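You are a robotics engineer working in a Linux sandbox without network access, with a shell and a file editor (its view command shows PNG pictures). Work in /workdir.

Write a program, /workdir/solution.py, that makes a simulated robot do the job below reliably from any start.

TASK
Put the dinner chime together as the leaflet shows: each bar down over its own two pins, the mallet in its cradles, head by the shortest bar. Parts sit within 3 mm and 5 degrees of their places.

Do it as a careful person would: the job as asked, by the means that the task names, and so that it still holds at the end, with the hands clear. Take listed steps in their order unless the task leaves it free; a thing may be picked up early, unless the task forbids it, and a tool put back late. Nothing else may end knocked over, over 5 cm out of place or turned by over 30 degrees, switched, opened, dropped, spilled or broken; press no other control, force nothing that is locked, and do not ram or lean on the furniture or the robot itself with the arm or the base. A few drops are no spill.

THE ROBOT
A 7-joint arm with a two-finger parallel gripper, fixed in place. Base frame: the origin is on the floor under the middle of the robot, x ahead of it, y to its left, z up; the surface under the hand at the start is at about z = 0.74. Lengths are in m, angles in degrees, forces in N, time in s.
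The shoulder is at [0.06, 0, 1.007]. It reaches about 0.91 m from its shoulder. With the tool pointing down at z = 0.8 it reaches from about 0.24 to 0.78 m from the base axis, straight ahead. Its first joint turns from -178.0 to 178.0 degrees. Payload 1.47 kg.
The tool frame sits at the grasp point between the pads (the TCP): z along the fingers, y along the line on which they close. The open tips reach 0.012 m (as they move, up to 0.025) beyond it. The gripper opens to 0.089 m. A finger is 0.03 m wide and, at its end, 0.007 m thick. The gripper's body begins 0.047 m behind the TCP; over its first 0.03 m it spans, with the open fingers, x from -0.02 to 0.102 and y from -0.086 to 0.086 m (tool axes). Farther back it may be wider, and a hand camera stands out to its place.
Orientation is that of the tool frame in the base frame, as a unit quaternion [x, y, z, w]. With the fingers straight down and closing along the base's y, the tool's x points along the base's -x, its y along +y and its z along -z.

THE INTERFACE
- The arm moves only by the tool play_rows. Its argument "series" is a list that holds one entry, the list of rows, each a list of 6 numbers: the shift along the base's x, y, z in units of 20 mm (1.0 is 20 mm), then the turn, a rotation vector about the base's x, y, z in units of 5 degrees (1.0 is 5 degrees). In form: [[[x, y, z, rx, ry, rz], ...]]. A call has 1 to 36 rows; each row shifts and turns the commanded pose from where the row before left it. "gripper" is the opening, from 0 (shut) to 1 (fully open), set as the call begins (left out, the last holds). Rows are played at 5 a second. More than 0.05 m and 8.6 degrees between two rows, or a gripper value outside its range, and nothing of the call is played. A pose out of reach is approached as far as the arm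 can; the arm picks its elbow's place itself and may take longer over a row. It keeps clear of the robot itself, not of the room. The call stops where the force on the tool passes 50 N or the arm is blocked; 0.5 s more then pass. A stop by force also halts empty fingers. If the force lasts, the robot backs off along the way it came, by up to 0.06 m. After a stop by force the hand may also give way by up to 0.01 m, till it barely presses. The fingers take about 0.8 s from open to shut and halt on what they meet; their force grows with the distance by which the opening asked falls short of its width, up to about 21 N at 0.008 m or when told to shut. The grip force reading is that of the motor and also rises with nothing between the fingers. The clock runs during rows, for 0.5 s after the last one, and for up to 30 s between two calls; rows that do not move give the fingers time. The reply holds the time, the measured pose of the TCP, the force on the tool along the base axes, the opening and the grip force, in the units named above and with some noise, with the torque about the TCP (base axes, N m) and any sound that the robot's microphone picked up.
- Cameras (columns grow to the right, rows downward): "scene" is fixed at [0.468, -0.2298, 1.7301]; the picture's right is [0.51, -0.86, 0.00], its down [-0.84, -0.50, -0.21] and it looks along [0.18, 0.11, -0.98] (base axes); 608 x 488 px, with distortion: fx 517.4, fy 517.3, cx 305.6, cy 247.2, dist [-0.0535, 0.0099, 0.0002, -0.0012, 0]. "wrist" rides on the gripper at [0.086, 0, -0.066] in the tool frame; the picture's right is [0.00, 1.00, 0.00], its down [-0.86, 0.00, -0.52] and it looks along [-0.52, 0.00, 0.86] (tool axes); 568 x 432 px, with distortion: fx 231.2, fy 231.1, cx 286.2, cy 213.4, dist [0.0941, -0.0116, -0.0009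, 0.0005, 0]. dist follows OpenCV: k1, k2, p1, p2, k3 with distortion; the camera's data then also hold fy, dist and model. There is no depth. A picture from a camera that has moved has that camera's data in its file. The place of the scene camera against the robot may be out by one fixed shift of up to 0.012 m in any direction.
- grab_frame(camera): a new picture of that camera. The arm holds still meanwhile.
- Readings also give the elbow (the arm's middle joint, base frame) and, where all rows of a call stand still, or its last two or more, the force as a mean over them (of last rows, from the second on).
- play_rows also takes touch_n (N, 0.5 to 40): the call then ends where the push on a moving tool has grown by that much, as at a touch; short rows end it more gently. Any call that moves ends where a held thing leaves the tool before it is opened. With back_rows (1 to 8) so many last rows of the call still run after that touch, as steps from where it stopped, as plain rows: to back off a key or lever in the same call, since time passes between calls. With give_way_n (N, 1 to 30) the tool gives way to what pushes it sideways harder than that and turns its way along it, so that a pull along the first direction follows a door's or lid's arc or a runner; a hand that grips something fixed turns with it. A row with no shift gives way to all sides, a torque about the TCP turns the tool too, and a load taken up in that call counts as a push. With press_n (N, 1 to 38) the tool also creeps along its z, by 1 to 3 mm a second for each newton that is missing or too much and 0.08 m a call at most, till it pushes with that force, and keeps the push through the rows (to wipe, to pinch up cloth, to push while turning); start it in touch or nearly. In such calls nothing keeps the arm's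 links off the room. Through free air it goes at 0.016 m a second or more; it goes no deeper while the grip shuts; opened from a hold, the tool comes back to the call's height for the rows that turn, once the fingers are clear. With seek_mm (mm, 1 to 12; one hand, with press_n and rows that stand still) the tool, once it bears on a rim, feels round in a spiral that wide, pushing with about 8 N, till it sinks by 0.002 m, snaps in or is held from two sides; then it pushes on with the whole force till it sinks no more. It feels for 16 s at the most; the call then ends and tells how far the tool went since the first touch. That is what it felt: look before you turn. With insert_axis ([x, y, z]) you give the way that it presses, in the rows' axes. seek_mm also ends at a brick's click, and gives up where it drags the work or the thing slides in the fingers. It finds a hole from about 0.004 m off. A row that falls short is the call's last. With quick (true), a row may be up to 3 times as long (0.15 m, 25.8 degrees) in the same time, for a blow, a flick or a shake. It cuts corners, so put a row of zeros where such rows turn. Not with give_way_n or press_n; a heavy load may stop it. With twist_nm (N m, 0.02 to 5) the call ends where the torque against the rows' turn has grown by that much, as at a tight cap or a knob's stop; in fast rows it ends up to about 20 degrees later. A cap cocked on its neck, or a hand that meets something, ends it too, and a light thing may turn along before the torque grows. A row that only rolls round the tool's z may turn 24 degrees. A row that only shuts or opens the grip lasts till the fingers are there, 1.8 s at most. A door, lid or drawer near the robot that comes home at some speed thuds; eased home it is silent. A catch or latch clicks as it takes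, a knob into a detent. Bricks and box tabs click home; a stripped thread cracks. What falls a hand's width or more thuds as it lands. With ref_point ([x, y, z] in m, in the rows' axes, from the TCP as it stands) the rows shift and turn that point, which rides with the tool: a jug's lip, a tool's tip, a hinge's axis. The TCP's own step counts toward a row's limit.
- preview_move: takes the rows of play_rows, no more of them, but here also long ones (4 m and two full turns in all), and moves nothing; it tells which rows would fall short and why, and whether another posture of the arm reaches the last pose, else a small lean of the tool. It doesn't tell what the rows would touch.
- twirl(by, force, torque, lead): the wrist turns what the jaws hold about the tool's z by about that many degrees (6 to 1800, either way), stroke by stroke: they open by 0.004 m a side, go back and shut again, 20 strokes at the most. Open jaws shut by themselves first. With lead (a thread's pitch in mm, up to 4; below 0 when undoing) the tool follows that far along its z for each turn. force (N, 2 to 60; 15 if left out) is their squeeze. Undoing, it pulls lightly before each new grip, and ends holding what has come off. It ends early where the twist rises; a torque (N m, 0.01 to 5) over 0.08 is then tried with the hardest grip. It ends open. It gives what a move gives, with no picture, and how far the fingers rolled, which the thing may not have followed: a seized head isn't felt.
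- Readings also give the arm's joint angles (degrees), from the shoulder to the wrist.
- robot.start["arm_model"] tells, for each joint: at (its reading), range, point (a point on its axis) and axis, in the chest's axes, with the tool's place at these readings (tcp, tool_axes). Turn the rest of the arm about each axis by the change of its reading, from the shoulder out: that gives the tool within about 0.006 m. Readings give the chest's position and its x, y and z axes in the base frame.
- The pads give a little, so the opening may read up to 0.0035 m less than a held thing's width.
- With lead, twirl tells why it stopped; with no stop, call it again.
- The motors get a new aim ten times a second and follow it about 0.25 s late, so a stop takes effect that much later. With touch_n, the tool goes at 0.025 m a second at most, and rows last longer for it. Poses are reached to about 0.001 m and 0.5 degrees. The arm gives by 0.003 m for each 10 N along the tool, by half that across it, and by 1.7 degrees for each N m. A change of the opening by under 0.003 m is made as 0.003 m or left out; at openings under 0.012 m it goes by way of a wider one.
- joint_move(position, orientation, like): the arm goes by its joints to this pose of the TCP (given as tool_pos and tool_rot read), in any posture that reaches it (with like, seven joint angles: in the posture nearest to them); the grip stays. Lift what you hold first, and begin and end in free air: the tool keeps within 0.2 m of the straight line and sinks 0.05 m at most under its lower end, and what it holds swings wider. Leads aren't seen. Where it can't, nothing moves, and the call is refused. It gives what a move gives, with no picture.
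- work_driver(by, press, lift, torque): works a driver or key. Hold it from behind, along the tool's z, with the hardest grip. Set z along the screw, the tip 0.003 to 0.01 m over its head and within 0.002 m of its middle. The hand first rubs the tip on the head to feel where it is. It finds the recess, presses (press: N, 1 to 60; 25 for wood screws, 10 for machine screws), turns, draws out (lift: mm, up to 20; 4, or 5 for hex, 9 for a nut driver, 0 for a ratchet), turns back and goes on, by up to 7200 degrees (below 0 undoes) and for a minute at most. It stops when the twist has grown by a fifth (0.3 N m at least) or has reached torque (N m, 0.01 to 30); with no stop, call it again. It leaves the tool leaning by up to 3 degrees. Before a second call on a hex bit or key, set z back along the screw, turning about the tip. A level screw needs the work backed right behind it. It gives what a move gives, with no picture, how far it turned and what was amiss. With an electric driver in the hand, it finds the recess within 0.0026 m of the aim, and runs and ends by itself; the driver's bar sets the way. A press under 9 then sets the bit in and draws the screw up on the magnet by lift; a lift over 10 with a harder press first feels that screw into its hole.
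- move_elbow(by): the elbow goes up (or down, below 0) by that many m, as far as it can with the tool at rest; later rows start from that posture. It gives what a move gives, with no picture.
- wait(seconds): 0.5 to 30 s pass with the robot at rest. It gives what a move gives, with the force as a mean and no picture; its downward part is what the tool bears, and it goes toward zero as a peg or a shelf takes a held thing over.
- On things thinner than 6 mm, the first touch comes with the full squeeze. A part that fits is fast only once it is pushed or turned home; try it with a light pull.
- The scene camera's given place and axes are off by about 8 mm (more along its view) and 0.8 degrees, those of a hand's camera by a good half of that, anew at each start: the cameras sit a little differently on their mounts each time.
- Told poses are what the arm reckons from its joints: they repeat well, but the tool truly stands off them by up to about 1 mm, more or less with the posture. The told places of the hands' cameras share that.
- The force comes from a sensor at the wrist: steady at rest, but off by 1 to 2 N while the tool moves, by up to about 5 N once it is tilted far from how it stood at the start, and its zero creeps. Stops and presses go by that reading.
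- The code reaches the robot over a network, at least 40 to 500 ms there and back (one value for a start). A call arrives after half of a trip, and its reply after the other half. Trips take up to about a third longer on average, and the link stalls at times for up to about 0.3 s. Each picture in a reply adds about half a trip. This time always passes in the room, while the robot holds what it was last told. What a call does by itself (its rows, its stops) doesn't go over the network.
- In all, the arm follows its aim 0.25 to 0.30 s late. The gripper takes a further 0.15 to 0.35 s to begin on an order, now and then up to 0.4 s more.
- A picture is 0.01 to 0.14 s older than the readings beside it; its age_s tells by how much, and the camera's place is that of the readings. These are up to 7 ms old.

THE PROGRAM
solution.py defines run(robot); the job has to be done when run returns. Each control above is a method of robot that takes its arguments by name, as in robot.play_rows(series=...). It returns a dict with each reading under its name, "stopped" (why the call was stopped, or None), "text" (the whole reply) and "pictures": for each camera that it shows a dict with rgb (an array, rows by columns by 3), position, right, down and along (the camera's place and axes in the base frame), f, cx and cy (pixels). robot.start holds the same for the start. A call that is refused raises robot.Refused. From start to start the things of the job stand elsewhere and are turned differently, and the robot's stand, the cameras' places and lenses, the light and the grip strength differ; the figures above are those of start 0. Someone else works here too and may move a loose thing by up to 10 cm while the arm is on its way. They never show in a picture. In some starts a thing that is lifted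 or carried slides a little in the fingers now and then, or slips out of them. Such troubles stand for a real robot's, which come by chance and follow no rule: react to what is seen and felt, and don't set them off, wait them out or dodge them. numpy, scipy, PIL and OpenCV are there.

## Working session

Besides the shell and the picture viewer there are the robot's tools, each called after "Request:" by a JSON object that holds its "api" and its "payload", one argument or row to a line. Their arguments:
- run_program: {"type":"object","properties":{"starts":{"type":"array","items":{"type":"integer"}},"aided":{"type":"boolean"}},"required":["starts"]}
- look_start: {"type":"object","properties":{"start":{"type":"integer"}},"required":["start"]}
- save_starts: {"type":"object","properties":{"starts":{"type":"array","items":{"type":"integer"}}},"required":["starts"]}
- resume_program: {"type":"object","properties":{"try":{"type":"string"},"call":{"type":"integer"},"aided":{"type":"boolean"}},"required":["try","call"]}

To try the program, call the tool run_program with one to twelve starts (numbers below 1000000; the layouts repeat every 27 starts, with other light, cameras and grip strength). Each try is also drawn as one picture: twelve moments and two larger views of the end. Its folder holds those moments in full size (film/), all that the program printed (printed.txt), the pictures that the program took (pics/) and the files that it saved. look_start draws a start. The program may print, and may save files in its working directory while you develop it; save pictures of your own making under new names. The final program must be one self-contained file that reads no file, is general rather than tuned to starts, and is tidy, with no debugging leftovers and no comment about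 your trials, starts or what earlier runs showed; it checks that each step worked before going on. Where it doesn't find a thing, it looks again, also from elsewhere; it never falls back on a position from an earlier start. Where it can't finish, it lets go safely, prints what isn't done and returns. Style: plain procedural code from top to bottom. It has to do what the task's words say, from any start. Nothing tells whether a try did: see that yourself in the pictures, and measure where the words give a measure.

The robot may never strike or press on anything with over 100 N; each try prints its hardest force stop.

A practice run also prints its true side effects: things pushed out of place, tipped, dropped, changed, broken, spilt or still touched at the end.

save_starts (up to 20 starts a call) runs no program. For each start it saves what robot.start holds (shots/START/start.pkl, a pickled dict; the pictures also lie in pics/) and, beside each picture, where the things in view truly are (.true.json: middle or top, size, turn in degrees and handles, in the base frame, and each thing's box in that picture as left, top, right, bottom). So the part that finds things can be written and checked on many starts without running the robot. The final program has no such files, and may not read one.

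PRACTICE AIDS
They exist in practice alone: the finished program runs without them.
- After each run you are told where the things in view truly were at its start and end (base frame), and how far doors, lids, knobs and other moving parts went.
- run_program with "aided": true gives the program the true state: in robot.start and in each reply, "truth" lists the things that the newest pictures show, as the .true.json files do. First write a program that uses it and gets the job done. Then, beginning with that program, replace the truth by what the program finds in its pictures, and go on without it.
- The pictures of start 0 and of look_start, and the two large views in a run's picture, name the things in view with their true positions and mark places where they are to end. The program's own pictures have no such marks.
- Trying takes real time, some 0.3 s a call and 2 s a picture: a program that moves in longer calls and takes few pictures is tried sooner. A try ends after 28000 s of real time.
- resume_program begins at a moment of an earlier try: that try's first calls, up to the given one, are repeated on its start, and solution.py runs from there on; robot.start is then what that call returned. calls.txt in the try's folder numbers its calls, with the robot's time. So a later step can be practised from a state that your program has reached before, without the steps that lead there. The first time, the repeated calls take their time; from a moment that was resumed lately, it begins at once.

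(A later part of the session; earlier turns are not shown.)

```bash
cd /workdir && cat dev/p2_motion.py
```

```text
# ---------------------------------------------------------------- moving the arm

def attitude(heading, pitch, roll=0.0):
    """Fingers down with the camera toward heading; pitch swings the tips that way, roll swings them to its left."""
    return turn("ZXY", [heading, roll, -pitch]) @ np.diag([1.0, -1, -1, 1])


def angles_of(tool, near):
    """Heading, pitch and roll of the tool, with the heading within half a turn of near."""
    heading, roll, dip = Rotation.from_matrix(tool[:3, :3] * [1, -1, -1]).as_euler("ZXY", degrees=True)
    return np.array([near + wrap(heading - near), -dip, roll])


def azimuth(pose):
    return bearing(pose[:3, 3] - SHOULDER)


def stretch(tool):
    """How far the wrist is from the shoulder."""
    to_shoulder = SHOULDER - tool[:3, 3] + WRIST_BACK * tool[:3, 2]
    along = to_shoulder @ tool[:3, 2]
    return np.hypot(np.linalg.norm(to_shoulder - along * tool[:3, 2]) - WRIST_ASIDE, along)


def within_reach(tool):
    """The pose drawn toward the robot until the arm reaches it."""
    inward = shift(*0.001 * unit((SHOULDER - tool[:3, 3]) * [1, 1, 0]))
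    for _ in range(400):
        if stretch(tool) > MOST_STRETCH:
            tool = inward @ tool
    return tool


def strain(tool):
    """How awkward a pose is for the arm, with room to rise from it; infinite where it is out of reach."""
    spare = MOST_STRETCH - max(stretch(tool), stretch(shift(z=0.025) @ tool))
    wrist_turn = abs(wrap(bearing(tool[:3, 0]) - azimuth(tool)))
    if spare < 0.002 or stretch(tool) < LEAST_STRETCH or wrist_turn > MOST_TWIST:
        return np.inf
    return max(0.012 - spare, 0) / 0.005 + (wrist_turn / 90) ** 3


def note_readings(reply):
    tool = shift(*reply["tool_pos"])
    tool[:3, :3] = Rotation.from_quat(reply["tool_rot"]).as_matrix()
    state.update(tool=tool, opening=reply["opening"], heading=angles_of(tool, state["heading"])[0])


def play(rows, **options):
    """Play rows, and tell whether they ran without a stop."""
    for first in range(0, len(rows), 36):
        reply = state["robot"].play_rows(series=[rows[first:first + 36]], **options)
        note_readings(reply)
        if reply["stopped"]:
            print("stopped:", reply["stopped"])
            return False
    return True


def move(goal, step=0.03, unwind=False, **options):
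    """Go straight to a pose of the tool, or as near as the arm reaches, and tell whether it got there."""
    start = state["aim"]
    first = angles_of(start, state["heading"])
    last = angles_of(goal, azimuth(goal) if unwind else first[0])
    way = goal[:3, 3] - start[:3, 3]
    count = int(np.ceil(max(np.linalg.norm(way) / step, np.linalg.norm(last - first) / 6, 1)))
    poses = [start] + [within_reach(shift(*start[:3, 3] + share * way) @ attitude(*first + share * (last - first)))
                       for share in np.linspace(0, 1, count + 1)[1:]]
    rows = [[*(after[:3, 3] - before[:3, 3]) / 0.02,
             *Rotation.from_matrix(after[:3, :3] @ before[:3, :3].T).as_rotvec(degrees=True) / 5]
            for before, after in zip(poses, poses[1:])]
    state["heading"] = (first[0] + last[0]) / 2 if abs(last[0] - first[0]) > 150 else first[0]
    arrived = play(np.array(rows + [[0] * 6] * 2).tolist(), **options)
    arrived = arrived and np.linalg.norm(state["tool"][:3, 3] - poses[-1][:3, 3]) < 0.005
    state["aim"] = poses[-1] if arrived else state["tool"]
    return arrived


def feel_toward(goal, touch=4):
    """Go gently until the readings show this pose, or until something is touched."""
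    return move(goal @ np.linalg.inv(state["tool"]) @ state["aim"], 0.005, touch_n=touch)


def rise(by):
    return move(shift(z=by) @ state["aim"], 0.012)


def set_opening(opening):
    play([[0.0] * 6] * 3, gripper=min(opening / FULL_OPENING, 1.0))


def at_clear_height(tool):
    """The pose, raised if need be so that the fingers and what they hold pass over everything."""
    points = np.vstack([finger_points(width, side) for width in (0.0, FULL_OPENING) for side in (-1, 1)])
    if state["in_hand"] is not None:
        part, pose = state["in_hand"]
        radius = HEAD_RADIUS if part == MALLET else BAR_THICK / 2
        points = np.vstack([points, carry(pose, [[end * LENGTHS[part] / 2, 0, -radius] for end in (-1, 1)])])
    return shift(z=max(state["table"] + CLEAR_HEIGHT - carry(tool, points)[:, 2].min(), 0)) @ tool


def travel(goal, **options):
    """Go up to a clear height, then over to above the goal. Tells whether it got there."""
    raised = at_clear_height(state["aim"])
    if raised[2, 3] > state["aim"][2, 3] + 0.003 and not move(raised, 0.015):
        return False
    return move(at_clear_height(goal), unwind=True, **options)


def view_from_above(point, heading, height=0.12):
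    """A wrist picture of a place, taken with the hand open and a little short of it."""
    place = shift(point[0], point[1], state["table"] + height) @ turn("z", heading)
    for _ in range(2):
        if travel(place @ shift(x=-0.03) @ attitude(0, USUAL_PITCH), gripper=1.0):
            break
    return look()


def look(camera="wrist"):
    picture = state["robot"].grab_frame(camera=camera)["pictures"][camera]
    return make_view(picture, state["opening"] if camera == "wrist" else None)


def stand_back():
    """Take the hand away from the work, out of the scene camera's way."""
    place = shift(0.26, 0.30, state["table"] + 0.25)
    return travel(place @ attitude(azimuth(place), 0), gripper=1.0)


# ---------------------------------------------------------------- looking for things

def search_views(around):
    """Pictures from one place after another, for as long as the caller wants more."""
    if around is not None:
        yield view_from_above(around[:3, 3], azimuth(around), 0.19)
    yield look("scene")
    for x, y in ((0.62, -0.40), (0.62, -0.15), (0.62, 0.10), (0.42, 0.05), (0.42, -0.20), (0.40, -0.45)):
        yield view_from_above((x, y), azimuth(shift(x, y)), 0.17)
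    stand_back()
    yield look("scene")


def calibrate():
    """Find the box, and from three views of it the error of the wrist camera's mount. Tells whether that worked."""
    for view in itertools.chain([state["first_view"]], search_views(None), search_views(None)):
        box, views = find_box(view), []
        for aside, height in ((-50, 0.12), (0, 0.15), (50, 0.12)):
            if box is not None:
                views.append(view_from_above(box[:3, 3], azimuth(box) + aside, height))
                box = find_box(views[-1])
        measured = None if box is None else measure_mount(views, shift(z=state["table"] - box[2, 3]) @ box)
        if measured is not None:
            state.update(mount_error=measured[0], box=measured[1], table=measured[1][2, 3])
            for earlier in views:
                state["last_seen"].update(find_parts(dict(earlier, camera=earlier["told"] @ measured[0])))
            return True
    return False


def update_box(view, hidden=()):
    """Measure the box anew in a wrist picture, and tell whether it was seen."""
    box, share = fit_box(view, state["box"], state["seated"] | set(hidden))
    if share < 0.7:
        box = find_box(view)
        if box is None:
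            return False
        box, share = fit_box(view, box, state["seated"] | set(hidden))
    if share > 0.6:
        state["box"] = box
    return share > 0.6


def locate_box():
    """A wrist picture from above the box, wherever it now is."""
    guesses = itertools.chain([state["box"]], map(find_box, search_views(state["box"])))
    for guess in (guess for guess in guesses if guess is not None):
        view = view_from_above(guess[:3, 3], azimuth(guess), 0.14)
        if update_box(view):
            return view
    return None


def guesses_at(part):
    """Places where a part may be, the likeliest first."""
    last_seen = state["last_seen"].get(part)
    yield last_seen if last_seen is not None else find_parts(state["first_view"]).get(part)
    for view in search_views(last_seen):
        yield find_parts(view).get(part)


def locate(part):
    """Bring the camera above a part and measure it and its neighbours from there."""
    for guess in (guess for guess in guesses_at(part) if guess is not None):
        heading = azimuth(guess) + wrap(2 * (bearing(guess[:3, 0]) - azimuth(guess))) / 2
        view = view_from_above(guess[:3, 3], heading)
        if over_box(guess[:3, 3], 0.05):
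            update_box(view)
        state["nearby"] = find_parts(view)
        state["last_seen"].update(state["nearby"])
        if part in state["nearby"]:
            return state["nearby"][part]
    return None


def refit(view, part, pose):
    """The pose of a part that is expected within a few millimetres, or None if it is not there."""
    spreads = [0.005, 0.005, 0.004, 1e-4 if part == MALLET else 0.01, 0.05, 0.05]
    pose, share = fit(view, pose, part_outline(part), spreads, (7, 4, 3, 2, 2))
    return pose if share > 0.62 else None


def measure_in_hand(view):
    """Measure how the part lies between the fingers; it may have slid or tipped. Tells whether it was seen."""
    part, expected = state["in_hand"]
    spreads, fits = [0.008, 0.002, 0.003, 1e-4, 0.1, 0.02], []
    for tip, slide in itertools.product((0, 10, -10, 22, -22, 35, -35), (0, 0.009, -0.009, 0.02, -0.02)):
        pivot = shift(z=0.018)
        start = state["tool"] @ pivot @ turn("y", tip) @ np.linalg.inv(pivot) @ expected @ shift(x=slide)
        fits.append(fit(view, start, part_outline(part), spreads, (8, 5, 3, 2, 2)))
        if fits[-1][1] > 0.82:
            break
    pose, share = max(fits, key=lambda result: result[1])
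    if share > 0.6:
        state["in_hand"] = part, np.linalg.inv(state["tool"]) @ pose
        state["last_seen"][part] = pose
    return share > 0.6


def off_seat(part, pose):
    """How far a part is from its place: the worse of its two supported points, sideways and in height."""
    place = np.linalg.inv(seat(state["box"], part)) @ pose
    if part != MALLET and place[0, 0] < 0:
        place = place @ turn("z", 180)
    points = np.array([[side * HOLE_SHARE * LENGTHS[part], 0, 0] for side in (-1, 1)])
    errors = carry(place, points) - points
    return np.linalg.norm(errors[:, :2], axis=1).max(), np.abs(errors[:, 2]).max()


def is_seated(view, part):
    pose = refit(view, part, seat(state["box"], part))
    if pose is None:
        return False
    sideways, height = off_seat(part, pose)
    print(f"the {NAMES[part]} is {sideways * 1000:.1f} mm beside and {height * 1000:.1f} mm over its place")
    return sideways < 0.0022 and height < 0.005


# ---------------------------------------------------------------- planning grips

def width_of(part):
    return 2 * SHAFT_RADIUS if part == MALLET else BAR_WIDTH


def obstacles(part, others):
    """What the hand has to stay above, as the middle of a top face with half its length and width."""
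    box = state["box"]
    blocks = [(shift(z=state["table"]), 9, 9), (box @ shift(z=BOX_TOP), BOX_X, BOX_Y)]
    blocks += [(box @ shift(x, CRADLES_Y, CRADLE_TOP), 0.006, 0.013) for x in CRADLES_X]
    for bar, side in itertools.product(range(MALLET), (-1, 1)):
        pin = box @ shift(SLOTS_X[bar], SLOTS_Y + side * HOLE_SHARE * LENGTHS[bar])
        blocks += [(pin @ shift(z=FELT_TOP), FELT_X, FELT_Y), (pin @ shift(z=PIN_TOP), 0.003, 0.003)]
    others = {**others, **{other: seat(box, other) for other in state["seated"]}}
    for other, pose in others.items():
        if other == MALLET != part:
            blocks += [(pose @ shift(z=SHAFT_RADIUS), LENGTHS[MALLET] / 2, SHAFT_RADIUS),
                       (pose @ shift(HEAD_X, 0, HEAD_RADIUS), HEAD_RADIUS, HEAD_RADIUS)]
        elif other != part:
            blocks.append((pose @ shift(z=BAR_THICK / 2), LENGTHS[other] / 2, BAR_WIDTH / 2))
    return [(np.linalg.inv(pose), half_x, half_y) for pose, half_x, half_y in blocks]


def lift_needed(tool, openings, blocks):
    """How much higher the hand would have to be to stay a millimetre above all the blocks."""
    points = [[x, side * (opening / 2 + out), tip_length(opening) - back]
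              for opening in openings for back, thick in [(0.006, 0.0075), (0.018, 0.0085)] + FINGER_SHAPE
              for x in np.linspace(-FINGER_HALF, FINGER_HALF, 7) for out in (0, thick / 2, thick) for side in (-1, 1)]
    points, lift = carry(tool, points + HAND_BODY), 0.0
    for inverse, half_x, half_y in blocks:
        x, y, z = carry(inverse, points).T
        lift = np.max(0.001 - z[(np.abs(x) < half_x + 0.001) & (np.abs(y) < half_y + 0.001)], initial=lift)
    return lift


def grip_on(part, offset, pitch, depth):
    """The tool in the frame of a part that points the hand's way, with the pads' lower corner depth below it."""
    corner = -np.copysign(FINGER_HALF, pitch)
    return (shift(offset + corner * (1 - abs(pitch) / 45), 0, -depth) @ attitude(0, pitch)
            @ shift(-corner, 0, -tip_length(width_of(part))))


def plan_placing(part, in_hand, target):
    """The best way to lay the held part on a target pose: its cost, and the part's spin that leaves it the same."""
    if part == MALLET:
        spins = [(abs(roll) / 8, turn("x", roll)) for roll in range(-35, 36, 5)]
    else:
        spins = [(0, np.eye(4)), (0, turn("z", 180))]
    tools = [target @ spin @ np.linalg.inv(in_hand) for _, spin in spins]
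    blocks = obstacles(part, {})
    for cost, index in sorted((cost + strain(tools[index]), index) for index, (cost, _) in enumerate(spins)):
        if cost < np.inf:
            lift = lift_needed(tools[index], (width_of(part), width_of(part) + 0.008), blocks)
            if lift < (0.002 if part == MALLET else 0.005):
                return cost + lift / 0.002, spins[index][1]
    return np.inf, None


def plan_grip(part, pose, variant):
    """The best grip that takes a part from this pose and also sets it in its place.

    Gives the tool's pose, the opening to come down with, and the part's pose in the hand.
    """
    blocks = obstacles(part, state["nearby"])
    if part != MALLET and pose[2, 3] > state["table"] + 0.011 and not over_box(pose[:3, 3], 0.05):
        blocks += [(np.linalg.inv(pose @ shift(x, 0, -BAR_THICK / 2)), 0.008, 0.06) for x in (-STRIPS_X, STRIPS_X)]
    if part == MALLET:
        depth, slack, gap, usual, offsets = 0.009, 0.005, 0.010, -0.012, np.arange(-0.062, 0.04, 0.01)
        skews = [(abs(roll) / 5, turn("x", roll)) for roll in range(-30, 31, 10)]
    else:
        depth, slack, gap, usual = 0.008, 0.006, 0.0045 if over_box(pose[:3, 3]) else 0.007, 0.0
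        offsets = np.linspace(-1, 1, 17) * (LENGTHS[part] / 2 - 0.017)
        skews = [(abs(yaw) / 1.5, turn("z", yaw)) for yaw in range(-32, 33, 4)]
    usual += (0, 0.012, -0.012)[variant % 3]
    choices = sorted((abs(pitch - USUAL_PITCH) / 10 + abs(offset - usual) / 0.012 + skews[skew][0], pitch, offset, skew)
                     for pitch in range(-10, 46, 5) for offset in offsets for skew in range(len(skews)))
    best = np.inf, None
    for (cost, pitch, offset, skew), way in itertools.product(choices, (1, -1)):
        if cost >= best[0]:
            break
        along, grip = shift(x=offset) @ turn("z", 90 - 90 * way), grip_on(part, 0, pitch, depth)
        tool = pose @ along @ skews[skew][1] @ grip
        cost += strain(tool)
        if cost >= best[0]:
            continue
        askew = abs(skews[skew][1][1, 0])
        opening = width_of(part) + 2 * gap + 0.04 * askew
        lift = lift_needed(tool, (width_of(part), opening), blocks)
        if lift > slack:
            continue
        in_hand = np.linalg.inv(along @ shift(z=lift) @ grip)
        cost += lift / 0.002 + plan_placing(part, in_hand, seat(state["box"], part))[0]
        if cost < best[0]:
            best = cost, (shift(z=lift) @ tool, opening, in_hand)
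    return best[1]


# ---------------------------------------------------------------- picking and placing

def holding(part):
    return abs(state["opening"] - width_of(part)) < 0.004


def let_go(part):
    """Open just wide enough, and draw the fingers straight up."""
    set_opening(max(state["opening"], width_of(part)) + 0.008)
    state["in_hand"] = None
    rise(0.04)


def pick(part, pose, variant):
    """Come down on a part, looking again on the way, and lift it. Tells whether it is in the hand."""
    for height in (0.05, 0.0):
        plan = plan_grip(part, pose, variant)
        if plan is None:
            print(f"no grip reaches the {NAMES[part]}")
            return False
        tool, opening, in_hand = plan
        far = np.linalg.norm(tool[:2, 3] - state["tool"][:2, 3]) > 0.012 or tool[:3, 0] @ state["tool"][:3, 0] < 0.98
        if (height or far) and not travel(tool, gripper=opening / FULL_OPENING):
            return False
        if not feel_toward(shift(z=height or 0.03) @ tool):
            return False
        if not height:
            feel_toward(tool)
        seen = refit(look(), part, pose)
        if seen is None or not height and np.linalg.norm(seen[:2, 3] - pose[:2, 3]) > 0.004:
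            print(f"the {NAMES[part]} is not where it was")
            return False
        pose = state["last_seen"][part] = seen if height else pose
    if state["tool"][2, 3] - tool[2, 3] > 0.005:
        print(f"the fingers do not get down round the {NAMES[part]}")
        return False
    state["taken_from"] = tool @ in_hand
    set_opening(0.0)
    state["in_hand"] = part, np.linalg.inv(state["tool"]) @ tool @ in_hand
    return holding(part) and rise(0.025) and holding(part) and measure_in_hand(look())


def place(part):
    """Carry the held part to its place, line it up in the wrist picture and lower it. Tells whether it is down."""
    hover, touch = shift(z=0.02), 3
    for _ in range(14):
        _, spin = plan_placing(part, state["in_hand"][1], seat(state["box"], part))
        if spin is None:
            print(f"the {NAMES[part]} cannot be set in as it lies in the hand")
            return False
        tool = seat(state["box"], part) @ spin @ np.linalg.inv(state["in_hand"][1])
        sideways, height = off_seat(part, state["tool"] @ state["in_hand"][1])
        if sideways < 0.0015 and height < (0.003 if part == MALLET else 0.006):
            return True
        if sideways > 0.015:
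            travel(tool)
        elif height < 0.012:
            move(shift(z=0.02 - height) @ state["aim"], 0.005)
        elif sideways > 0.0006 + 0.0002 * state["corrections"] or height > 0.024:
            state["corrections"] += 1
            feel_toward(hover @ tool)
        else:
            feel_toward(shift(z=-0.001) @ tool, touch)
            state["corrections"], touch = 0, touch + 2
        if not holding(part):
            print(f"the {NAMES[part]} slipped out of the fingers")
            return False
        view = look()
        if not measure_in_hand(view) or not update_box(view, [part]):
            print(f"the {NAMES[part]} or the box is not to be seen")
            return False
    return False


def put_back(part):
    """Lay the held part down where it was taken from."""
    tool = within_reach(state["taken_from"] @ np.linalg.inv(state["in_hand"][1]))
    if np.linalg.norm(tool[:2, 3] - state["tool"][:2, 3]) > 0.01:
        travel(tool)
    if holding(part):
        feel_toward(shift(z=-0.004) @ tool, 3)
    state["last_seen"][part] = state["tool"] @ state["in_hand"][1]
    let_go(part)


def fit_part(part, variant):
    """One attempt at getting a part to its place. Tells whether it is seen to sit there."""
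    pose = locate(part)
    if pose is None:
        print(f"the {NAMES[part]} is not to be found")
        return False
    if off_seat(part, pose)[0] < 0.004 and is_seated(look(), part):
        return True
    state["corrections"] = 0
    if pick(part, pose, variant) and place(part):
        let_go(part)
        view = look()
        return update_box(view, [part]) and is_seated(view, part)
    if state["in_hand"] is not None and state["opening"] > 0.005:
        put_back(part)
    elif state["in_hand"] is not None:
        state["last_seen"][part], state["in_hand"] = state["tool"] @ state["in_hand"][1], None
    return False


def run(robot):
    start = robot.start
    state.update(robot=robot, table=0.74, box=None, seated=set(), last_seen={}, nearby={}, in_hand=None,
                 mount_error=np.eye(4), heading=azimuth(shift(*start["tool_pos"])) - start["joint angles"][6])
    note_readings(start)
    state.update(aim=state["tool"], first_view=make_view(start["pictures"]["scene"]))
    state["mount"] = np.linalg.inv(state["tool"]) @ make_view(start["pictures"]["wrist"])["told"]

    if calibrate():
        for _ in range(3):
            for part in range(len(NAMES)):
                if part not in state["seated"] and any(fit_part(part, variant) for variant in range(6)):
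                    state["seated"].add(part)
            view = locate_box()
            state["seated"] = {part for part in state["seated"] if view is not None and is_seated(view, part)}
            if len(state["seated"]) == len(NAMES):
                break
    else:
        print("the box is not to be found")

    stand_back()
    missing = [name for part, name in enumerate(NAMES) if part not in state["seated"]]
    print("not done: " + ", ".join(missing) if missing else "the dinner chime is together")
```

```bash
cd /workdir && cat dev/p3_log.py dev/build.sh dev/tv.py; ls dev runs
```

```text
# ================================================================ DEV LOGGING
import pickle as _pk, time as _tm, functools as _ft
_run = run
def _fmt(v):
    if isinstance(v, np.ndarray) and v.shape == (4, 4):
        if v[2, 2] < 0: a = angles_of(v, 0)
        else: a = Rotation.from_matrix(v[:3, :3]).as_euler("ZYX", degrees=True)
        return "<%.4f %.4f %.4f | %.1f %.1f %.1f>" % (*v[:3, 3], *a)
    if isinstance(v, dict) and "rgb" in v: return "view"
    if isinstance(v, dict): return "{" + ", ".join("%s:%s" % (k, _fmt(x)) for k, x in v.items()) + "}"
    if isinstance(v, (tuple, list)): return "(" + ", ".join(map(_fmt, v)) + ")"
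    if isinstance(v, float): return "%.4f" % v
    return str(v)
class _R:
    def __init__(s, r): s.r = r; s.start = r.start; s.Refused = r.Refused; s.n = 0; s.truth = {}
    def tr(s, r):
        for t in r.get("truth", []):
            old = s.truth.get(t["name"]); new = (t["centre"], t["yaw"], t["tilt"])
            if old is None or np.abs(np.array(old[0]) - new[0]).max() > 0.0015 or abs(old[1] - new[1]) > 1.5 or abs(old[2]-new[2])>1.5:
                print("      TRUTH", t["name"], new); s.truth[t["name"]] = new
    def play_rows(s, **k):
        r = s.r.play_rows(**k); s.n += 1
        extra = [l for l in r['text'].split('\n') if not l.split(':')[0] in ('time_s','tool_pos','tool_rot','ft_force','mean force','torque','opening','grip_force','joint angles','elbow','chest position','chest axes',"joints allow a turn about the tool's z of",'taken')]
        t = shift(*r["tool_pos"]); t[:3, :3] = Rotation.from_quat(r["tool_rot"]).as_matrix()
        print("    #%d t%.0f rows%d" % (s.n, r["time_s"], len(k["series"][0])), {a: round(b, 2) for a, b in k.items() if a != "series"}, _fmt(t), "F", r.get("mean force", r["ft_force"]), "op", r["opening"], "J", np.round(r["joint angles"]).astype(int).tolist(), extra or "")
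        return r
    def grab_frame(s, **k):
        r = s.r.grab_frame(**k); s.n += 1
        st = {a: b for a, b in state.items() if a not in ("robot", "first_view")}
        pic = dict(r["pictures"][k["camera"]]); rgb = pic.pop("rgb")
        cv2.imwrite("v%03d.png" % s.n, np.asarray(rgb)[..., ::-1])
        _pk.dump(dict(pic=pic, state=st, truth=r.get("truth"), camera=k["camera"]), open("v%03d.pkl" % s.n, "wb"))
        print("    #%d picture" % s.n, k["camera"]); s.tr(r)
        return r
    def __getattr__(s, a):
        def f(**k):
            r = getattr(s.r, a)(**k); s.n += 1; print("    #%d" % s.n, a, r["text"].replace("\n", " | ")[:300]); return r
        return f
def _wrap(name, enter=False, post=None):
    f = globals()[name]
    def g(*a, **k):
        if enter: print(">>", name, _fmt(a))
        t = _tm.process_time(); r = f(*a, **k)
        print("  " + name, "=", _fmt(r), post() if post else "", "(%.1fs)" % (_tm.process_time() - t))
        return r
    globals()[name] = g
for _n in ("fit_part", "pick", "place", "put_back"): _wrap(_n, True)
for _n in ("find_box", "find_parts", "plan_grip", "refit", "measure_mount", "off_seat"): _wrap(_n)
_wrap("update_box", post=lambda: _fmt(state["box"]))
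_wrap("measure_in_hand", post=lambda: _fmt(state["in_hand"][1][:3, 3].tolist()) + " tip %.1f " % np.degrees(np.arcsin(state["in_hand"][1][2, 0])) + _fmt(state["tool"] @ state["in_hand"][1]))
def run(robot):
    r = _R(robot); r.tr(robot.start); _run(r)
#!/bin/bash
cd /workdir
if [ "$1" = final ]; then cat dev/p1_vision.py dev/p2_motion.py > solution.py; else cat dev/p1_vision.py dev/p2_motion.py dev/p3_log.py > solution.py; fi
python3 -m py_compile solution.py && wc -l solution.py; rm -rf __pycache__
import pickle,json,time,sys
exec(open('/workdir/dev/p1_vision.py').read())
TN=['longest chime bar','long chime bar','short chime bar','shortest chime bar','chime mallet']
def reset():
    mount=shift(0.0864,0,-0.0664); mount[:3,:3]=np.array([[0,1,0],[-.8561,0,-.5167],[-.5167,0,.8561]]).T
    state.update(table=0.74,box=None,seated=set(),mount=mount,mount_error=np.eye(4))
reset()
def lv(f,op=0.0887):
    r=pickle.load(open(f,'rb')); k=list(r['pictures'])[-1]
    return make_view(r['pictures'][k],r.get('opening',op) if k=='wrist' else None),r
def err(pose,t,part):
    if pose is None: return 'NONE'
    d=(pose[:3,3]-t['centre'])*1000
    a=bearing(pose[:3,0])-t['yaw']
    if part=='box': d[2]+=32.5; a=wrap(a)
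    elif part==MALLET: a=wrap(a)
    else: a=(a-90+90)%180-90
    return '%.0f,%.0f,%.0f/%.1f'%(*d,a)+('!!!' if np.hypot(*d[:2])>35 or abs(a)>5 else '')
def draw(view,items,sc=2):
    im=view['rgb'].copy(); im[view['clear']==0]=im[view['clear']==0]*0.6+[0,0,80]
    im=cv2.resize(np.clip(im*1.2,0,255).astype(np.uint8),None,fx=sc,fy=sc,interpolation=cv2.INTER_CUBIC)
    for pose,fn in items:
        if pose is None: continue
        e=trace(view,pose,fn,2)
        o=fn(carry(np.linalg.inv(pose),view['camera'][:3,3]))
        for p in project(view,carry(pose,o[:,:3])): cv2.circle(im,tuple(((p+.5)*sc-.5).round().astype(int)),1,(255,0,255),-1)
        if e:
            for p,m in zip(project(view,carry(pose,e['places'])),misses(e,pose)):
                if abs(m)<.8: cv2.circle(im,tuple(((p+.5)*sc-.5).round().astype(int)),1,(0,255,0),-1)
    return im
def sheet(ims,cols,out='/workdir/dev/a.png'):
    h=max(i.shape[0] for i in ims); w=max(i.shape[1] for i in ims)
    ims=[np.pad(i,((0,h-i.shape[0]),(0,w-i.shape[1]),(0,0))) for i in ims]
    while len(ims)%cols: ims.append(ims[0]*0)
    cv2.imwrite(out,np.vstack([np.hstack(ims[i:i+cols]) for i in range(0,len(ims),cols)])[...,::-1])

def find_part(v,p): return find_mallet(v) if p==4 else find_bars(v).get(p)
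def find_bar(v,p): return find_bars(v).get(p)
def ld(run,n,setstate=True):
    import glob
    d=glob.glob(f'/workdir/runs/{run:03d}_*')[0]
    r=pickle.load(open(f'{d}/v{n:03d}.pkl','rb')); pic=dict(r['pic'],rgb=cv2.imread(f'{d}/v{n:03d}.png')[...,::-1].copy())
    if setstate: state.update(r['state'])
    v=make_view(pic,state['opening'] if r['camera']=='wrist' else None)
    return v,{t['name']:t for t in r['truth'] or []}
def fm(v):
    if v is None: return 'None'
    a=Rotation.from_matrix(v[:3,:3]).as_euler('ZYX',degrees=True)
    return "<%.4f %.4f %.4f | %.1f %.1f %.1f>" % (*v[:3, 3], *a)
dev:
a.png
b.png
base.py
build.sh
c.png
fitgeo.py
geo.py
geo0.pkl
p1_vision.py
p2_motion.py
p3_log.py
reach.py
reach2.py
sheet.py
sheet0.png
sheet18.png
sheet9.png
show.py
t1.py
t10.py
t2.py
t3.py
t4.py
t5.py
t6.py
t7.py
t8.py
t9.py
tv.py

runs:
003_start0
004_start0
005_start23
006_start0
```

View /workdir/start0/pics/000_scene.png

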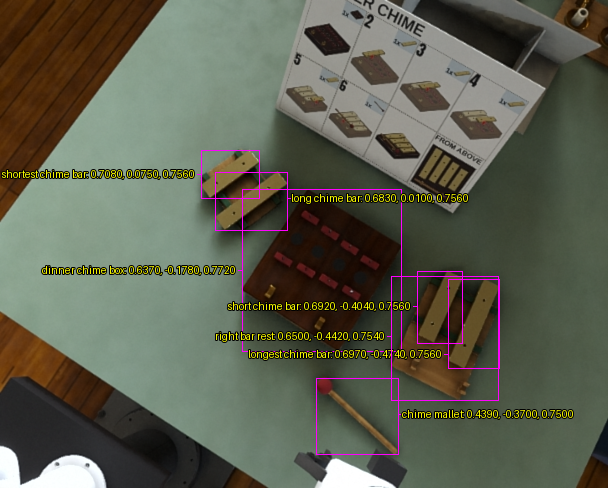

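```bash
cd /workdir && head -150 runs/006_start0/printed.txt | cut -c1-260; cat dev/t9.py dev/t10.py
```

```text
      TRUTH dinner chime box ([0.637, -0.178, 0.772], -91.0, 0)
      TRUTH longest chime bar ([0.697, -0.474, 0.756], -86.0, 0)
      TRUTH long chime bar ([0.683, 0.01, 0.756], -111.0, 0)
      TRUTH short chime bar ([0.692, -0.404, 0.756], -86.0, 0)
      TRUTH shortest chime bar ([0.708, 0.075, 0.756], -111.0, 0)
      TRUTH chime mallet ([0.439, -0.37, 0.75], 79.0, 9)
      TRUTH right bar rest ([0.65, -0.442, 0.754], -86.0, 0)
  find_box = <0.6267 -0.1717 0.7398 | -91.6 0.4 0.3>  (0.8s)
    #1 t6 rows22 {'gripper': 1.0} <0.6149 -0.1431 0.8594 | -66.7 25.2 0.1> F [0.23, 0.52, 0.91] op 0.0887 J [-25, 21, 18, 114, -44, 40, 90] 
    #2 picture wrist
      TRUTH dinner chime box ([0.718, -0.199, 0.772], -91.0, 0)
      TRUTH left bar rest ([0.695, 0.042, 0.746], -111.0, 0)
      TRUTH leaflet ([0.972, -0.133, 0.873], -91.0, 0)
  find_box = <0.7196 -0.2002 0.7363 | -91.5 -0.1 0.0>  (0.5s)
    #3 t10 rows11 {'gripper': 1.0} <0.6908 -0.1909 0.8889 | -17.1 25.1 -0.2> F [-0.06, 0.51, 0.62] op 0.0887 J [-46, 31, 33, 103, -32, 28, 22] 
    #4 picture wrist
  find_box = <0.7199 -0.1982 0.7357 | -91.5 -0.1 0.0>  (0.6s)
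    #5 t14 rows11 {'gripper': 1.0} <0.6945 -0.2145 0.8593 | 33.3 24.9 -0.1> F [-0.22, 0.39, -0.25] op 0.0887 J [-65, 52, 55, 89, -28, 44, -43] 
    #6 picture wrist
  find_box = <0.7184 -0.1974 0.7358 | -91.5 -0.1 0.0>  (0.5s)
  measure_mount = (<0.0015 0.0015 -0.0032 | -0.1 -0.0 -0.1>, <0.7181 -0.1991 0.7392 | -91.4 -0.1 0.0>)  (0.2s)
  find_parts = {4:<0.5320 -0.2746 0.7534 | -167.8 0.3 -0.0>}  (0.3s)
  find_parts = {1:<0.6822 0.0126 0.7532 | 159.8 -1.1 -1.4>, 2:<0.6914 -0.4045 0.7560 | 3.9 0.3 0.5>}  (0.7s)
  find_parts = {}  (0.4s)
>> fit_part (0, 0)
  find_parts = {3:<0.6997 0.0823 0.7589 | 157.8 0.0 0.0>, 1:<0.6745 0.0167 0.7565 | -21.7 -0.1 0.0>, 2:<0.6814 -0.4012 0.7473 | 3.8 -0.2 -0.0>, 0:<0.6854 -0.4715 0.7484 | 3.9 -0.3 -0.0>, 4:<0.4254 -0.3635 0.7525 | 78.3 -3.1 0.0>}  (0.5s)
    #7 t20 rows11 {'gripper': 1.0} <0.6543 -0.4735 0.8582 | 4.1 25.2 0.0> F [-0.25, 0.31, 0.22] op 0.0887 J [-65, 63, 44, 59, -24, 51, -39] 
    #8 picture wrist
  find_parts = {2:<0.6921 -0.4036 0.7565 | 4.0 -0.1 -0.8>, 0:<0.6970 -0.4735 0.7566 | -175.9 -0.1 -0.3>}  (0.4s)
  off_seat = (0.3501, 0.0375)  (0.0s)
>> pick (0, <0.6970 -0.4735 0.7566 | -175.9 -0.1 -0.3>, 0)
  plan_grip = (<0.6928 -0.4740 0.7773 | 4.1 29.9 0.3>, 0.0460, <-0.0067 0.0000 0.0201 | -180.0 -30.0 0.0>)  (0.0s)
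    #9 t22 rows4 {'gripper': np.float64(0.52)} <0.6925 -0.4736 0.8519 | 4.3 29.8 0.4> F [0.13, 0.41, 0.17] op 0.0461 J [-60, 70, 44, 48, -23, 51, -41] 
    #10 t24 rows7 {'touch_n': 4} <0.6926 -0.4745 0.8278 | 4.2 29.8 0.3> F [-0.08, 0.46, 0.16] op 0.0461 J [-60, 72, 44, 48, -23, 49, -42] 
    #11 picture wrist
  refit = <0.6972 -0.4738 0.7565 | -175.9 0.3 -0.3>  (0.0s)
  plan_grip = (<0.6928 -0.4742 0.7772 | 4.1 30.3 0.3>, 0.0460, <-0.0067 0.0000 0.0201 | -180.0 -30.0 0.0>)  (0.0s)
    #12 t27 rows7 {'touch_n': 4} <0.6926 -0.4740 0.8070 | 4.2 30.4 0.2> F [-0.1, 0.62, 0.12] op 0.0461 J [-61, 74, 46, 50, -26, 46, -42] 
    #13 t29 rows8 {'touch_n': 4} <0.6927 -0.4737 0.7769 | 4.2 30.4 0.2> F [-0.1, 0.66, 0.21] op 0.0461 J [-60, 77, 45, 49, -26, 44, -42] 
    #14 picture wrist
  refit = <0.6968 -0.4737 0.7564 | -175.8 0.1 -0.4>  (0.0s)
    #15 t31 rows3 {'gripper': 0.0} <0.6926 -0.4737 0.7772 | 4.0 30.4 0.1> F [-0.29, 0.45, 0.38] op 0.0319 J [-61, 76, 45, 49, -26, 43, -42] 
    #16 t33 rows5 {} <0.6925 -0.4738 0.8022 | 4.0 30.2 0.2> F [-0.07, 0.68, -1.08] op 0.0319 J [-61, 74, 45, 50, -25, 45, -41] 
    #17 picture wrist
      TRUTH longest chime bar ([0.698, -0.473, 0.781], -86.0, 0)
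  measure_in_hand = True (-0.0062, 0.0003, 0.0205) tip -30.7 <0.6974 -0.4736 0.7814 | -175.9 -0.5 -0.4> (0.0s)
  pick = True  (0.2s)
>> place (0)
  off_seat = (0.3502, 0.0130)  (0.0s)
    #18 t35 rows6 {} <0.6922 -0.4740 0.8523 | 4.0 30.3 0.2> F [-0.15, 0.57, -1.09] op 0.0319 J [-61, 70, 45, 49, -24, 50, -40] 
    #19 t39 rows14 {} <0.7333 -0.1296 0.8517 | -1.5 30.7 -0.2> F [0.05, 0.71, -1.04] op 0.0319 J [-42, 39, 32, 101, -36, 17, 13] 
    #20 picture wrist
      TRUTH longest chime bar ([0.739, -0.13, 0.828], -91.0, 0)
  measure_in_hand = True (-0.0077, 0.0003, 0.0227) tip -30.3 <0.7383 -0.1302 0.8282 | 178.5 0.5 0.0> (0.0s)
  update_box = True <0.7177 -0.1988 0.7395 | -91.5 -0.0 0.0> (0.0s)
  off_seat = (0.0012, 0.0347)  (0.0s)
    #21 t41 rows5 {'touch_n': 4} <0.7349 -0.1300 0.8374 | -1.4 30.3 -0.3> F [-0.1, 0.59, -1.05] op 0.0319 J [-40, 41, 31, 100, -37, 17, 14] 
    #22 picture wrist
      TRUTH longest chime bar ([0.74, -0.13, 0.814], -91.0, 0)
  measure_in_hand = True (-0.0078, 0.0002, 0.0230) tip -30.2 <0.7398 -0.1304 0.8137 | 178.6 0.1 0.2> (0.0s)
  update_box = True <0.7178 -0.1989 0.7394 | -91.4 -0.0 0.0> (0.0s)
  off_seat = (0.0003, 0.0199)  (0.0s)
    #23 t44 rows7 {'touch_n': 3} <0.7347 -0.1295 0.8183 | -1.4 30.1 0.0> F [-0.37, 0.47, 1.37] op 0.0319 J [-39, 43, 29, 100, -38, 15, 14] ["stopped in row 7: the force on the tool changed by as much as was asked; the commanded pose now lies on the row's line,
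stopped: stopped in row 7: the force on the tool changed by as much as was asked; the commanded pose now lies on the row's line, as far along as the tool got
    #24 picture wrist
      TRUTH longest chime bar ([0.74, -0.13, 0.795], -91.0, 0)
  measure_in_hand = True (-0.0072, 0.0002, 0.0225) tip -30.4 <0.7397 -0.1298 0.7952 | 178.6 -0.3 -0.2> (0.0s)
  update_box = True <0.7177 -0.1989 0.7394 | -91.4 -0.0 -0.0> (0.0s)
  off_seat = (0.0007, 0.0015)  (0.0s)
  place = True  (0.2s)
    #25 t46 rows3 {'gripper': 0.45} <0.7347 -0.1294 0.8183 | -1.4 30.1 0.0> F [-0.14, 0.77, 0.35] op 0.0403 J [-39, 43, 29, 100, -38, 15, 14] 
    #26 t48 rows6 {} <0.7350 -0.1296 0.8581 | -1.4 30.1 0.0> F [-0.09, 0.68, 0.29] op 0.0403 J [-42, 39, 33, 100, -35, 19, 12] 
    #27 picture wrist
  update_box = True <0.7178 -0.1988 0.7392 | -91.4 -0.0 0.1> (0.0s)
  refit = <0.7398 -0.1298 0.7962 | -1.4 0.4 0.1>  (0.0s)
  off_seat = (0.0007, 0.0029)  (0.0s)
the longest bar is 0.7 mm beside and 2.9 mm over its place
  fit_part = True  (1.4s)
>> fit_part (1, 0)
    #28 t50 rows8 {'gripper': 1.0} <0.6543 0.0226 0.8590 | -20.1 25.2 -0.1> F [-0.41, 0.63, 0.58] op 0.0887 J [-15, 21, 19, 117, -41, 24, 56] 
    #29 picture wrist
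  find_parts = {3:<0.7087 0.0761 0.7557 | 158.5 -1.6 -1.0>, 1:<0.6825 0.0095 0.7566 | 159.2 0.2 -0.1>}  (0.3s)
  off_seat = (0.2067, 0.0372)  (0.0s)
>> pick (1, <0.6825 0.0095 0.7566 | 159.2 0.2 -0.1>, 0)
  plan_grip = (<0.6791 0.0107 0.7772 | -20.8 25.2 0.1>, 0.0460, <-0.0056 0.0000 0.0201 | -180.0 -25.0 0.0>)  (0.0s)
    #30 t53 rows3 {'gripper': np.float64(0.52)} <0.6802 0.0105 0.8523 | -21.0 25.2 0.2> F [0.15, 0.49, 0.52] op 0.0461 J [-17, 26, 20, 111, -43, 26, 56] 
    #31 t55 rows8 {'touch_n': 4} <0.6785 0.0111 0.8269 | -20.5 25.2 0.3> F [-0.06, 0.55, 0.62] op 0.0461 J [-15, 29, 18, 112, -46, 23, 59] 
    #32 picture wrist
  refit = <0.6824 0.0097 0.7566 | 158.9 0.2 -0.0>  (0.0s)
  plan_grip = (<0.6791 0.0110 0.7772 | -21.1 25.2 0.0>, 0.0460, <-0.0056 0.0000 0.0201 | -180.0 -25.0 0.0>)  (0.0s)
    #33 t58 rows6 {'touch_n': 4} <0.6793 0.0107 0.8073 | -21.0 25.2 -0.5> F [-0.03, 0.62, 0.61] op 0.0461 J [-13, 31, 15, 111, -49, 22, 62] 
    #34 t60 rows9 {'touch_n': 4} <0.6784 0.0106 0.7774 | -21.1 25.1 0.1> F [-0.12, 0.54, 0.53] op 0.0461 J [-11, 34, 12, 110, -52, 18, 66] 
    #35 picture wrist
  refit = <0.6825 0.0096 0.7563 | 159.0 0.1 0.0>  (0.0s)
    #36 t63 rows3 {'gripper': 0.0} <0.6785 0.0106 0.7776 | -21.1 25.1 0.1> F [-0.09, 0.58, 0.61] op 0.0319 J [-11, 34, 12, 110, -52, 18, 66] 
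    #37 t64 rows5 {} <0.6790 0.0106 0.8019 | -21.1 25.1 0.1> F [-0.08, 0.48, 0.62] op 0.0 J [-12, 32, 14, 111, -49, 20, 63] ['stopped in row 5: the held thing left the tool; the commanded pose is now the measured one']
stopped: stopped in row 5: the held thing left the tool; the commanded pose is now the measured one
  pick = False  (0.2s)
  fit_part = False  (0.5s)
>> fit_part (1, 1)
    #38 t66 rows6 {} <0.6786 0.0109 0.8529 | -21.1 25.1 0.1> F [-0.15, 0.42, 0.7] op 0.0 J [-16, 26, 19, 112, -42, 26, 56] 
    #39 t68 rows3 {'gripper': 1.0} <0.6545 0.0204 0.8599 | -20.9 25.1 -0.2> F [-0.46, 0.5, 0.83] op 0.0812 J [-16, 21, 19, 117, -41, 25, 57] 
    #40 picture wrist
      TRUTH long chime bar ([0.683, 0.01, 0.756], -113.0, 0)
  find_parts = {3:<0.7082 0.0754 0.7559 | 157.7 0.3 2.0>, 1:<0.6828 0.0095 0.7561 | 157.4 0.3 0.1>}  (0.3s)
  off_seat = (0.2077, 0.0377)  (0.0s)
>> pick (1, <0.6828 0.0095 0.7561 | 157.4 0.3 0.1>, 1)
  plan_grip = (<0.6660 0.0166 0.7766 | -22.6 25.3 -0.1>, 0.0460, <0.0078 -0.0000 0.0263 | -180.0 -25.0 0.0>)  (0.0s)
    #41 t70 rows3 {'gripper': np.float64(0.52)} <0.6660 0.0162 0.8532 | -22.3 25.3 -0.4> F [0.03, 0.4, 0.69] op 0.0461 J [-14, 24, 18, 114, -43, 25, 59] 
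    #42 t73 rows8 {'touch_n': 4} <0.6654 0.0168 0.8262 | -22.9 25.2 0.3> F [-0.05, 0.57, 0.66] op 0.0461 J [-12, 26, 15, 114, -46, 22, 63] 
    #43 picture wrist
  refit = <0.6828 0.0095 0.7565 | 157.3 0.5 0.2>  (0.0s)
  plan_grip = (<0.6659 0.0167 0.7769 | -22.7 25.5 -0.2>, 0.0460, <0.0078 -0.0000 0.0263 | -180.0 -25.0 0.0>)  (0.0s)
    #44 t75 rows6 {'touch_n': 4} <0.6660 0.0174 0.8072 | -22.9 25.5 -0.2> F [-0.13, 0.53, 0.63] op 0.0461 J [-10, 29, 12, 114, -50, 20, 67] 
    #45 t78 rows9 {'touch_n': 4} <0.6663 0.0170 0.7769 | -22.9 25.5 -0.2> F [-0.09, 0.34, 0.54] op 0.0461 J [-7, 33, 9, 113, -54, 17, 71] 
    #46 picture wrist
  refit = <0.6829 0.0098 0.7565 | 157.3 -0.3 0.2>  (0.0s)
    #47 t80 rows3 {'gripper': 0.0} <0.6661 0.0166 0.7769 | -22.5 25.6 -0.1> F [-0.13, 0.21, 0.7] op 0.0319 J [-8, 33, 9, 113, -54, 17, 71] 
    #48 t81 rows5 {} <0.6662 0.0162 0.8019 | -22.5 25.5 -0.1> F [0.1, 0.5, -0.31] op 0.0319 J [-10, 29, 12, 114, -50, 20, 66] 
    #49 picture wrist
      TRUTH long chime bar ([0.683, 0.009, 0.782], -112.0, 0)
  measure_in_hand = True (0.0076, 0.0001, 0.0267) tip -25.1 <0.6831 0.0090 0.7810 | 157.5 0.3 0.2> (0.0s)
  pick = True  (0.2s)
>> place (1)
  off_seat = (0.2070, 0.0128)  (0.0s)
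    #50 t84 rows6 {} <0.6662 0.0165 0.8531 | -22.5 25.5 -0.1> F [-0.14, 0.51, -0.42] op 0.0319 J [-15, 24, 18, 114, -43, 25, 60] 
    #51 t86 rows9 {} <0.7198 -0.1754 0.8529 | -1.4 25.1 -0.0> F [0.05, 0.01, -0.92] op 0.0319 J [-46, 40, 35, 97, -29, 26, 3] 
    #52 picture wrist
      TRUTH long chime bar ([0.738, -0.176, 0.833], -91.0, 1)
  measure_in_hand = True (0.0078, 0.0003, 0.0258) tip -25.7 <0.7378 -0.1762 0.8329 | 178.7 -0.6 0.1> (0.0s)
  update_box = True <0.7180 -0.1990 0.7390 | -91.4 -0.0 0.0> (0.0s)
  off_seat = (0.0008, 0.0399)  (0.0s)
    #53 t89 rows6 {'touch_n': 4} <0.7209 -0.1760 0.8337 | -1.4 25.5 0.2> F [-0.02, 0.41, -0.81] op 0.0319 J [-45, 42, 33, 98, -30, 24, 3] 
    #54 picture wrist
      TRUTH long chime bar ([0.739, -0.176, 0.813], -91.0, 0)
  measure_in_hand = True (0.0078, -0.0002, 0.0259) tip -25.9 <0.7391 -0.1762 0.8137 | 178.6 -0.4 -0.1> (0.0s)
  update_box = True <0.7180 -0.1989 0.7393 | -91.4 0.0 0.0> (0.0s)
  off_seat = (0.0006, 0.0202)  (0.0s)
    #55 t91 rows7 {'touch_n': 3} <0.7205 -0.1759 0.8151 | -1.4 26.1 0.1> F [-0.5, 0.3, 2.72] op 0.0319 J [-44, 44, 31, 98, -32, 21, 4] ["stopped in row 7: the force on the tool changed by as much as was asked; the commanded pose now lies on the row's line, as 
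stopped: stopped in row 7: the force on the tool changed by as much as was asked; the commanded pose now lies on the row's line, as far along as the tool got
    #56 picture wrist
      TRUTH long chime bar ([0.739, -0.176, 0.795], -91.0, 0)
  measure_in_hand = True (0.0075, 0.0001, 0.0260) tip -26.0 <0.7386 -0.1764 0.7950 | 178.6 0.1 -0.0> (0.0s)
  update_box = True <0.7178 -0.1991 0.7393 | -91.4 -0.0 0.0> (0.0s)
  off_seat = (0.0004, 0.0013)  (0.0s)
  place = True  (0.2s)
    #57 t93 rows3 {'gripper': 0.45} <0.7202 -0.1767 0.8147 | -1.4 26.1 -0.0> F [-0.09, -1.16, 0.34] op 0.04 J [-44, 43, 31, 98, -32, 21, 4] 
    #58 t95 rows6 {} <0.7210 -0.1759 0.8549 | -1.4 26.1 0.1> F [-0.11, 0.58, 0.37] op 0.0403 J [-46, 40, 34, 98, -29, 25, 2] 
    #59 picture wrist
  update_box = True <0.7180 -0.1989 0.7391 | -91.4 -0.0 0.0> (0.0s)
exec(open('/workdir/dev/tv.py').read())
ims=[]
for n in (115,118,121,124,133,137,161,164):
    v,T=ld(6,n)
    t=T[TN[4]]
    if n in(133,137): p=shift(t['centre'][0],t['centre'][1],0.7992)@turn('z',-91.4)
    elif n==124: p=shift(0.439,-0.370,0.7492+0.0245)@turn('z',79)@turn('y',-3)
    else: p=shift(t['centre'][0],t['centre'][1],0.7492)@turn('z',79)@turn('y',-3)
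    p,sh=fit(v,p,mallet_outline,[.005,.005,1e-5,1e-5,1e-5,.05],(6,3,2))
    e=trace(v,p,mallet_outline,3); m=misses(e,p); pl=e['places']; ok=np.abs(m)<2
    dist=np.linalg.norm(carry(p,pl)-v['camera'][:3,3],axis=1)
    head=(pl[:,0]>0.065)&ok; sh_=(pl[:,0]<0.062)&(pl[:,0]>-0.09)&ok
    print(n,fm(p),round(sh,2),'head px',np.round(-m[head].mean(),2) if head.any() else None,'shaft px',np.round(-m[sh_].mean(),2),'mm',np.round(-(m*dist/231*1000)[sh_].mean(),2),np.round(-(m[sh_][:len(m[sh_])//2*2].reshape(-1,2)).mean(1),1))
    ims.append(draw(v,[(p,mallet_outline)],2)[100:800,330:810])
sheet(ims,4)
exec(open('/workdir/dev/tv.py').read())
ims=[]
for n in (510,607,391,848):
    v,T=ld(6,n)
    b,s=fit_box(v,state['box'],state['seated']); print(n,fm(b),s)
    ims.append(draw(v,[(b,lambda e:box_outline(e,state['seated']))]+[(fit(v,seat(b,p),part_outline(p),[0.005, 0.005, 0.004, 0.01, 0.05, 0.05],(7,4,3,2,2))[0],part_outline(p)) for p in range(4)],2)[:700,100:1000])
sheet(ims,2)
```

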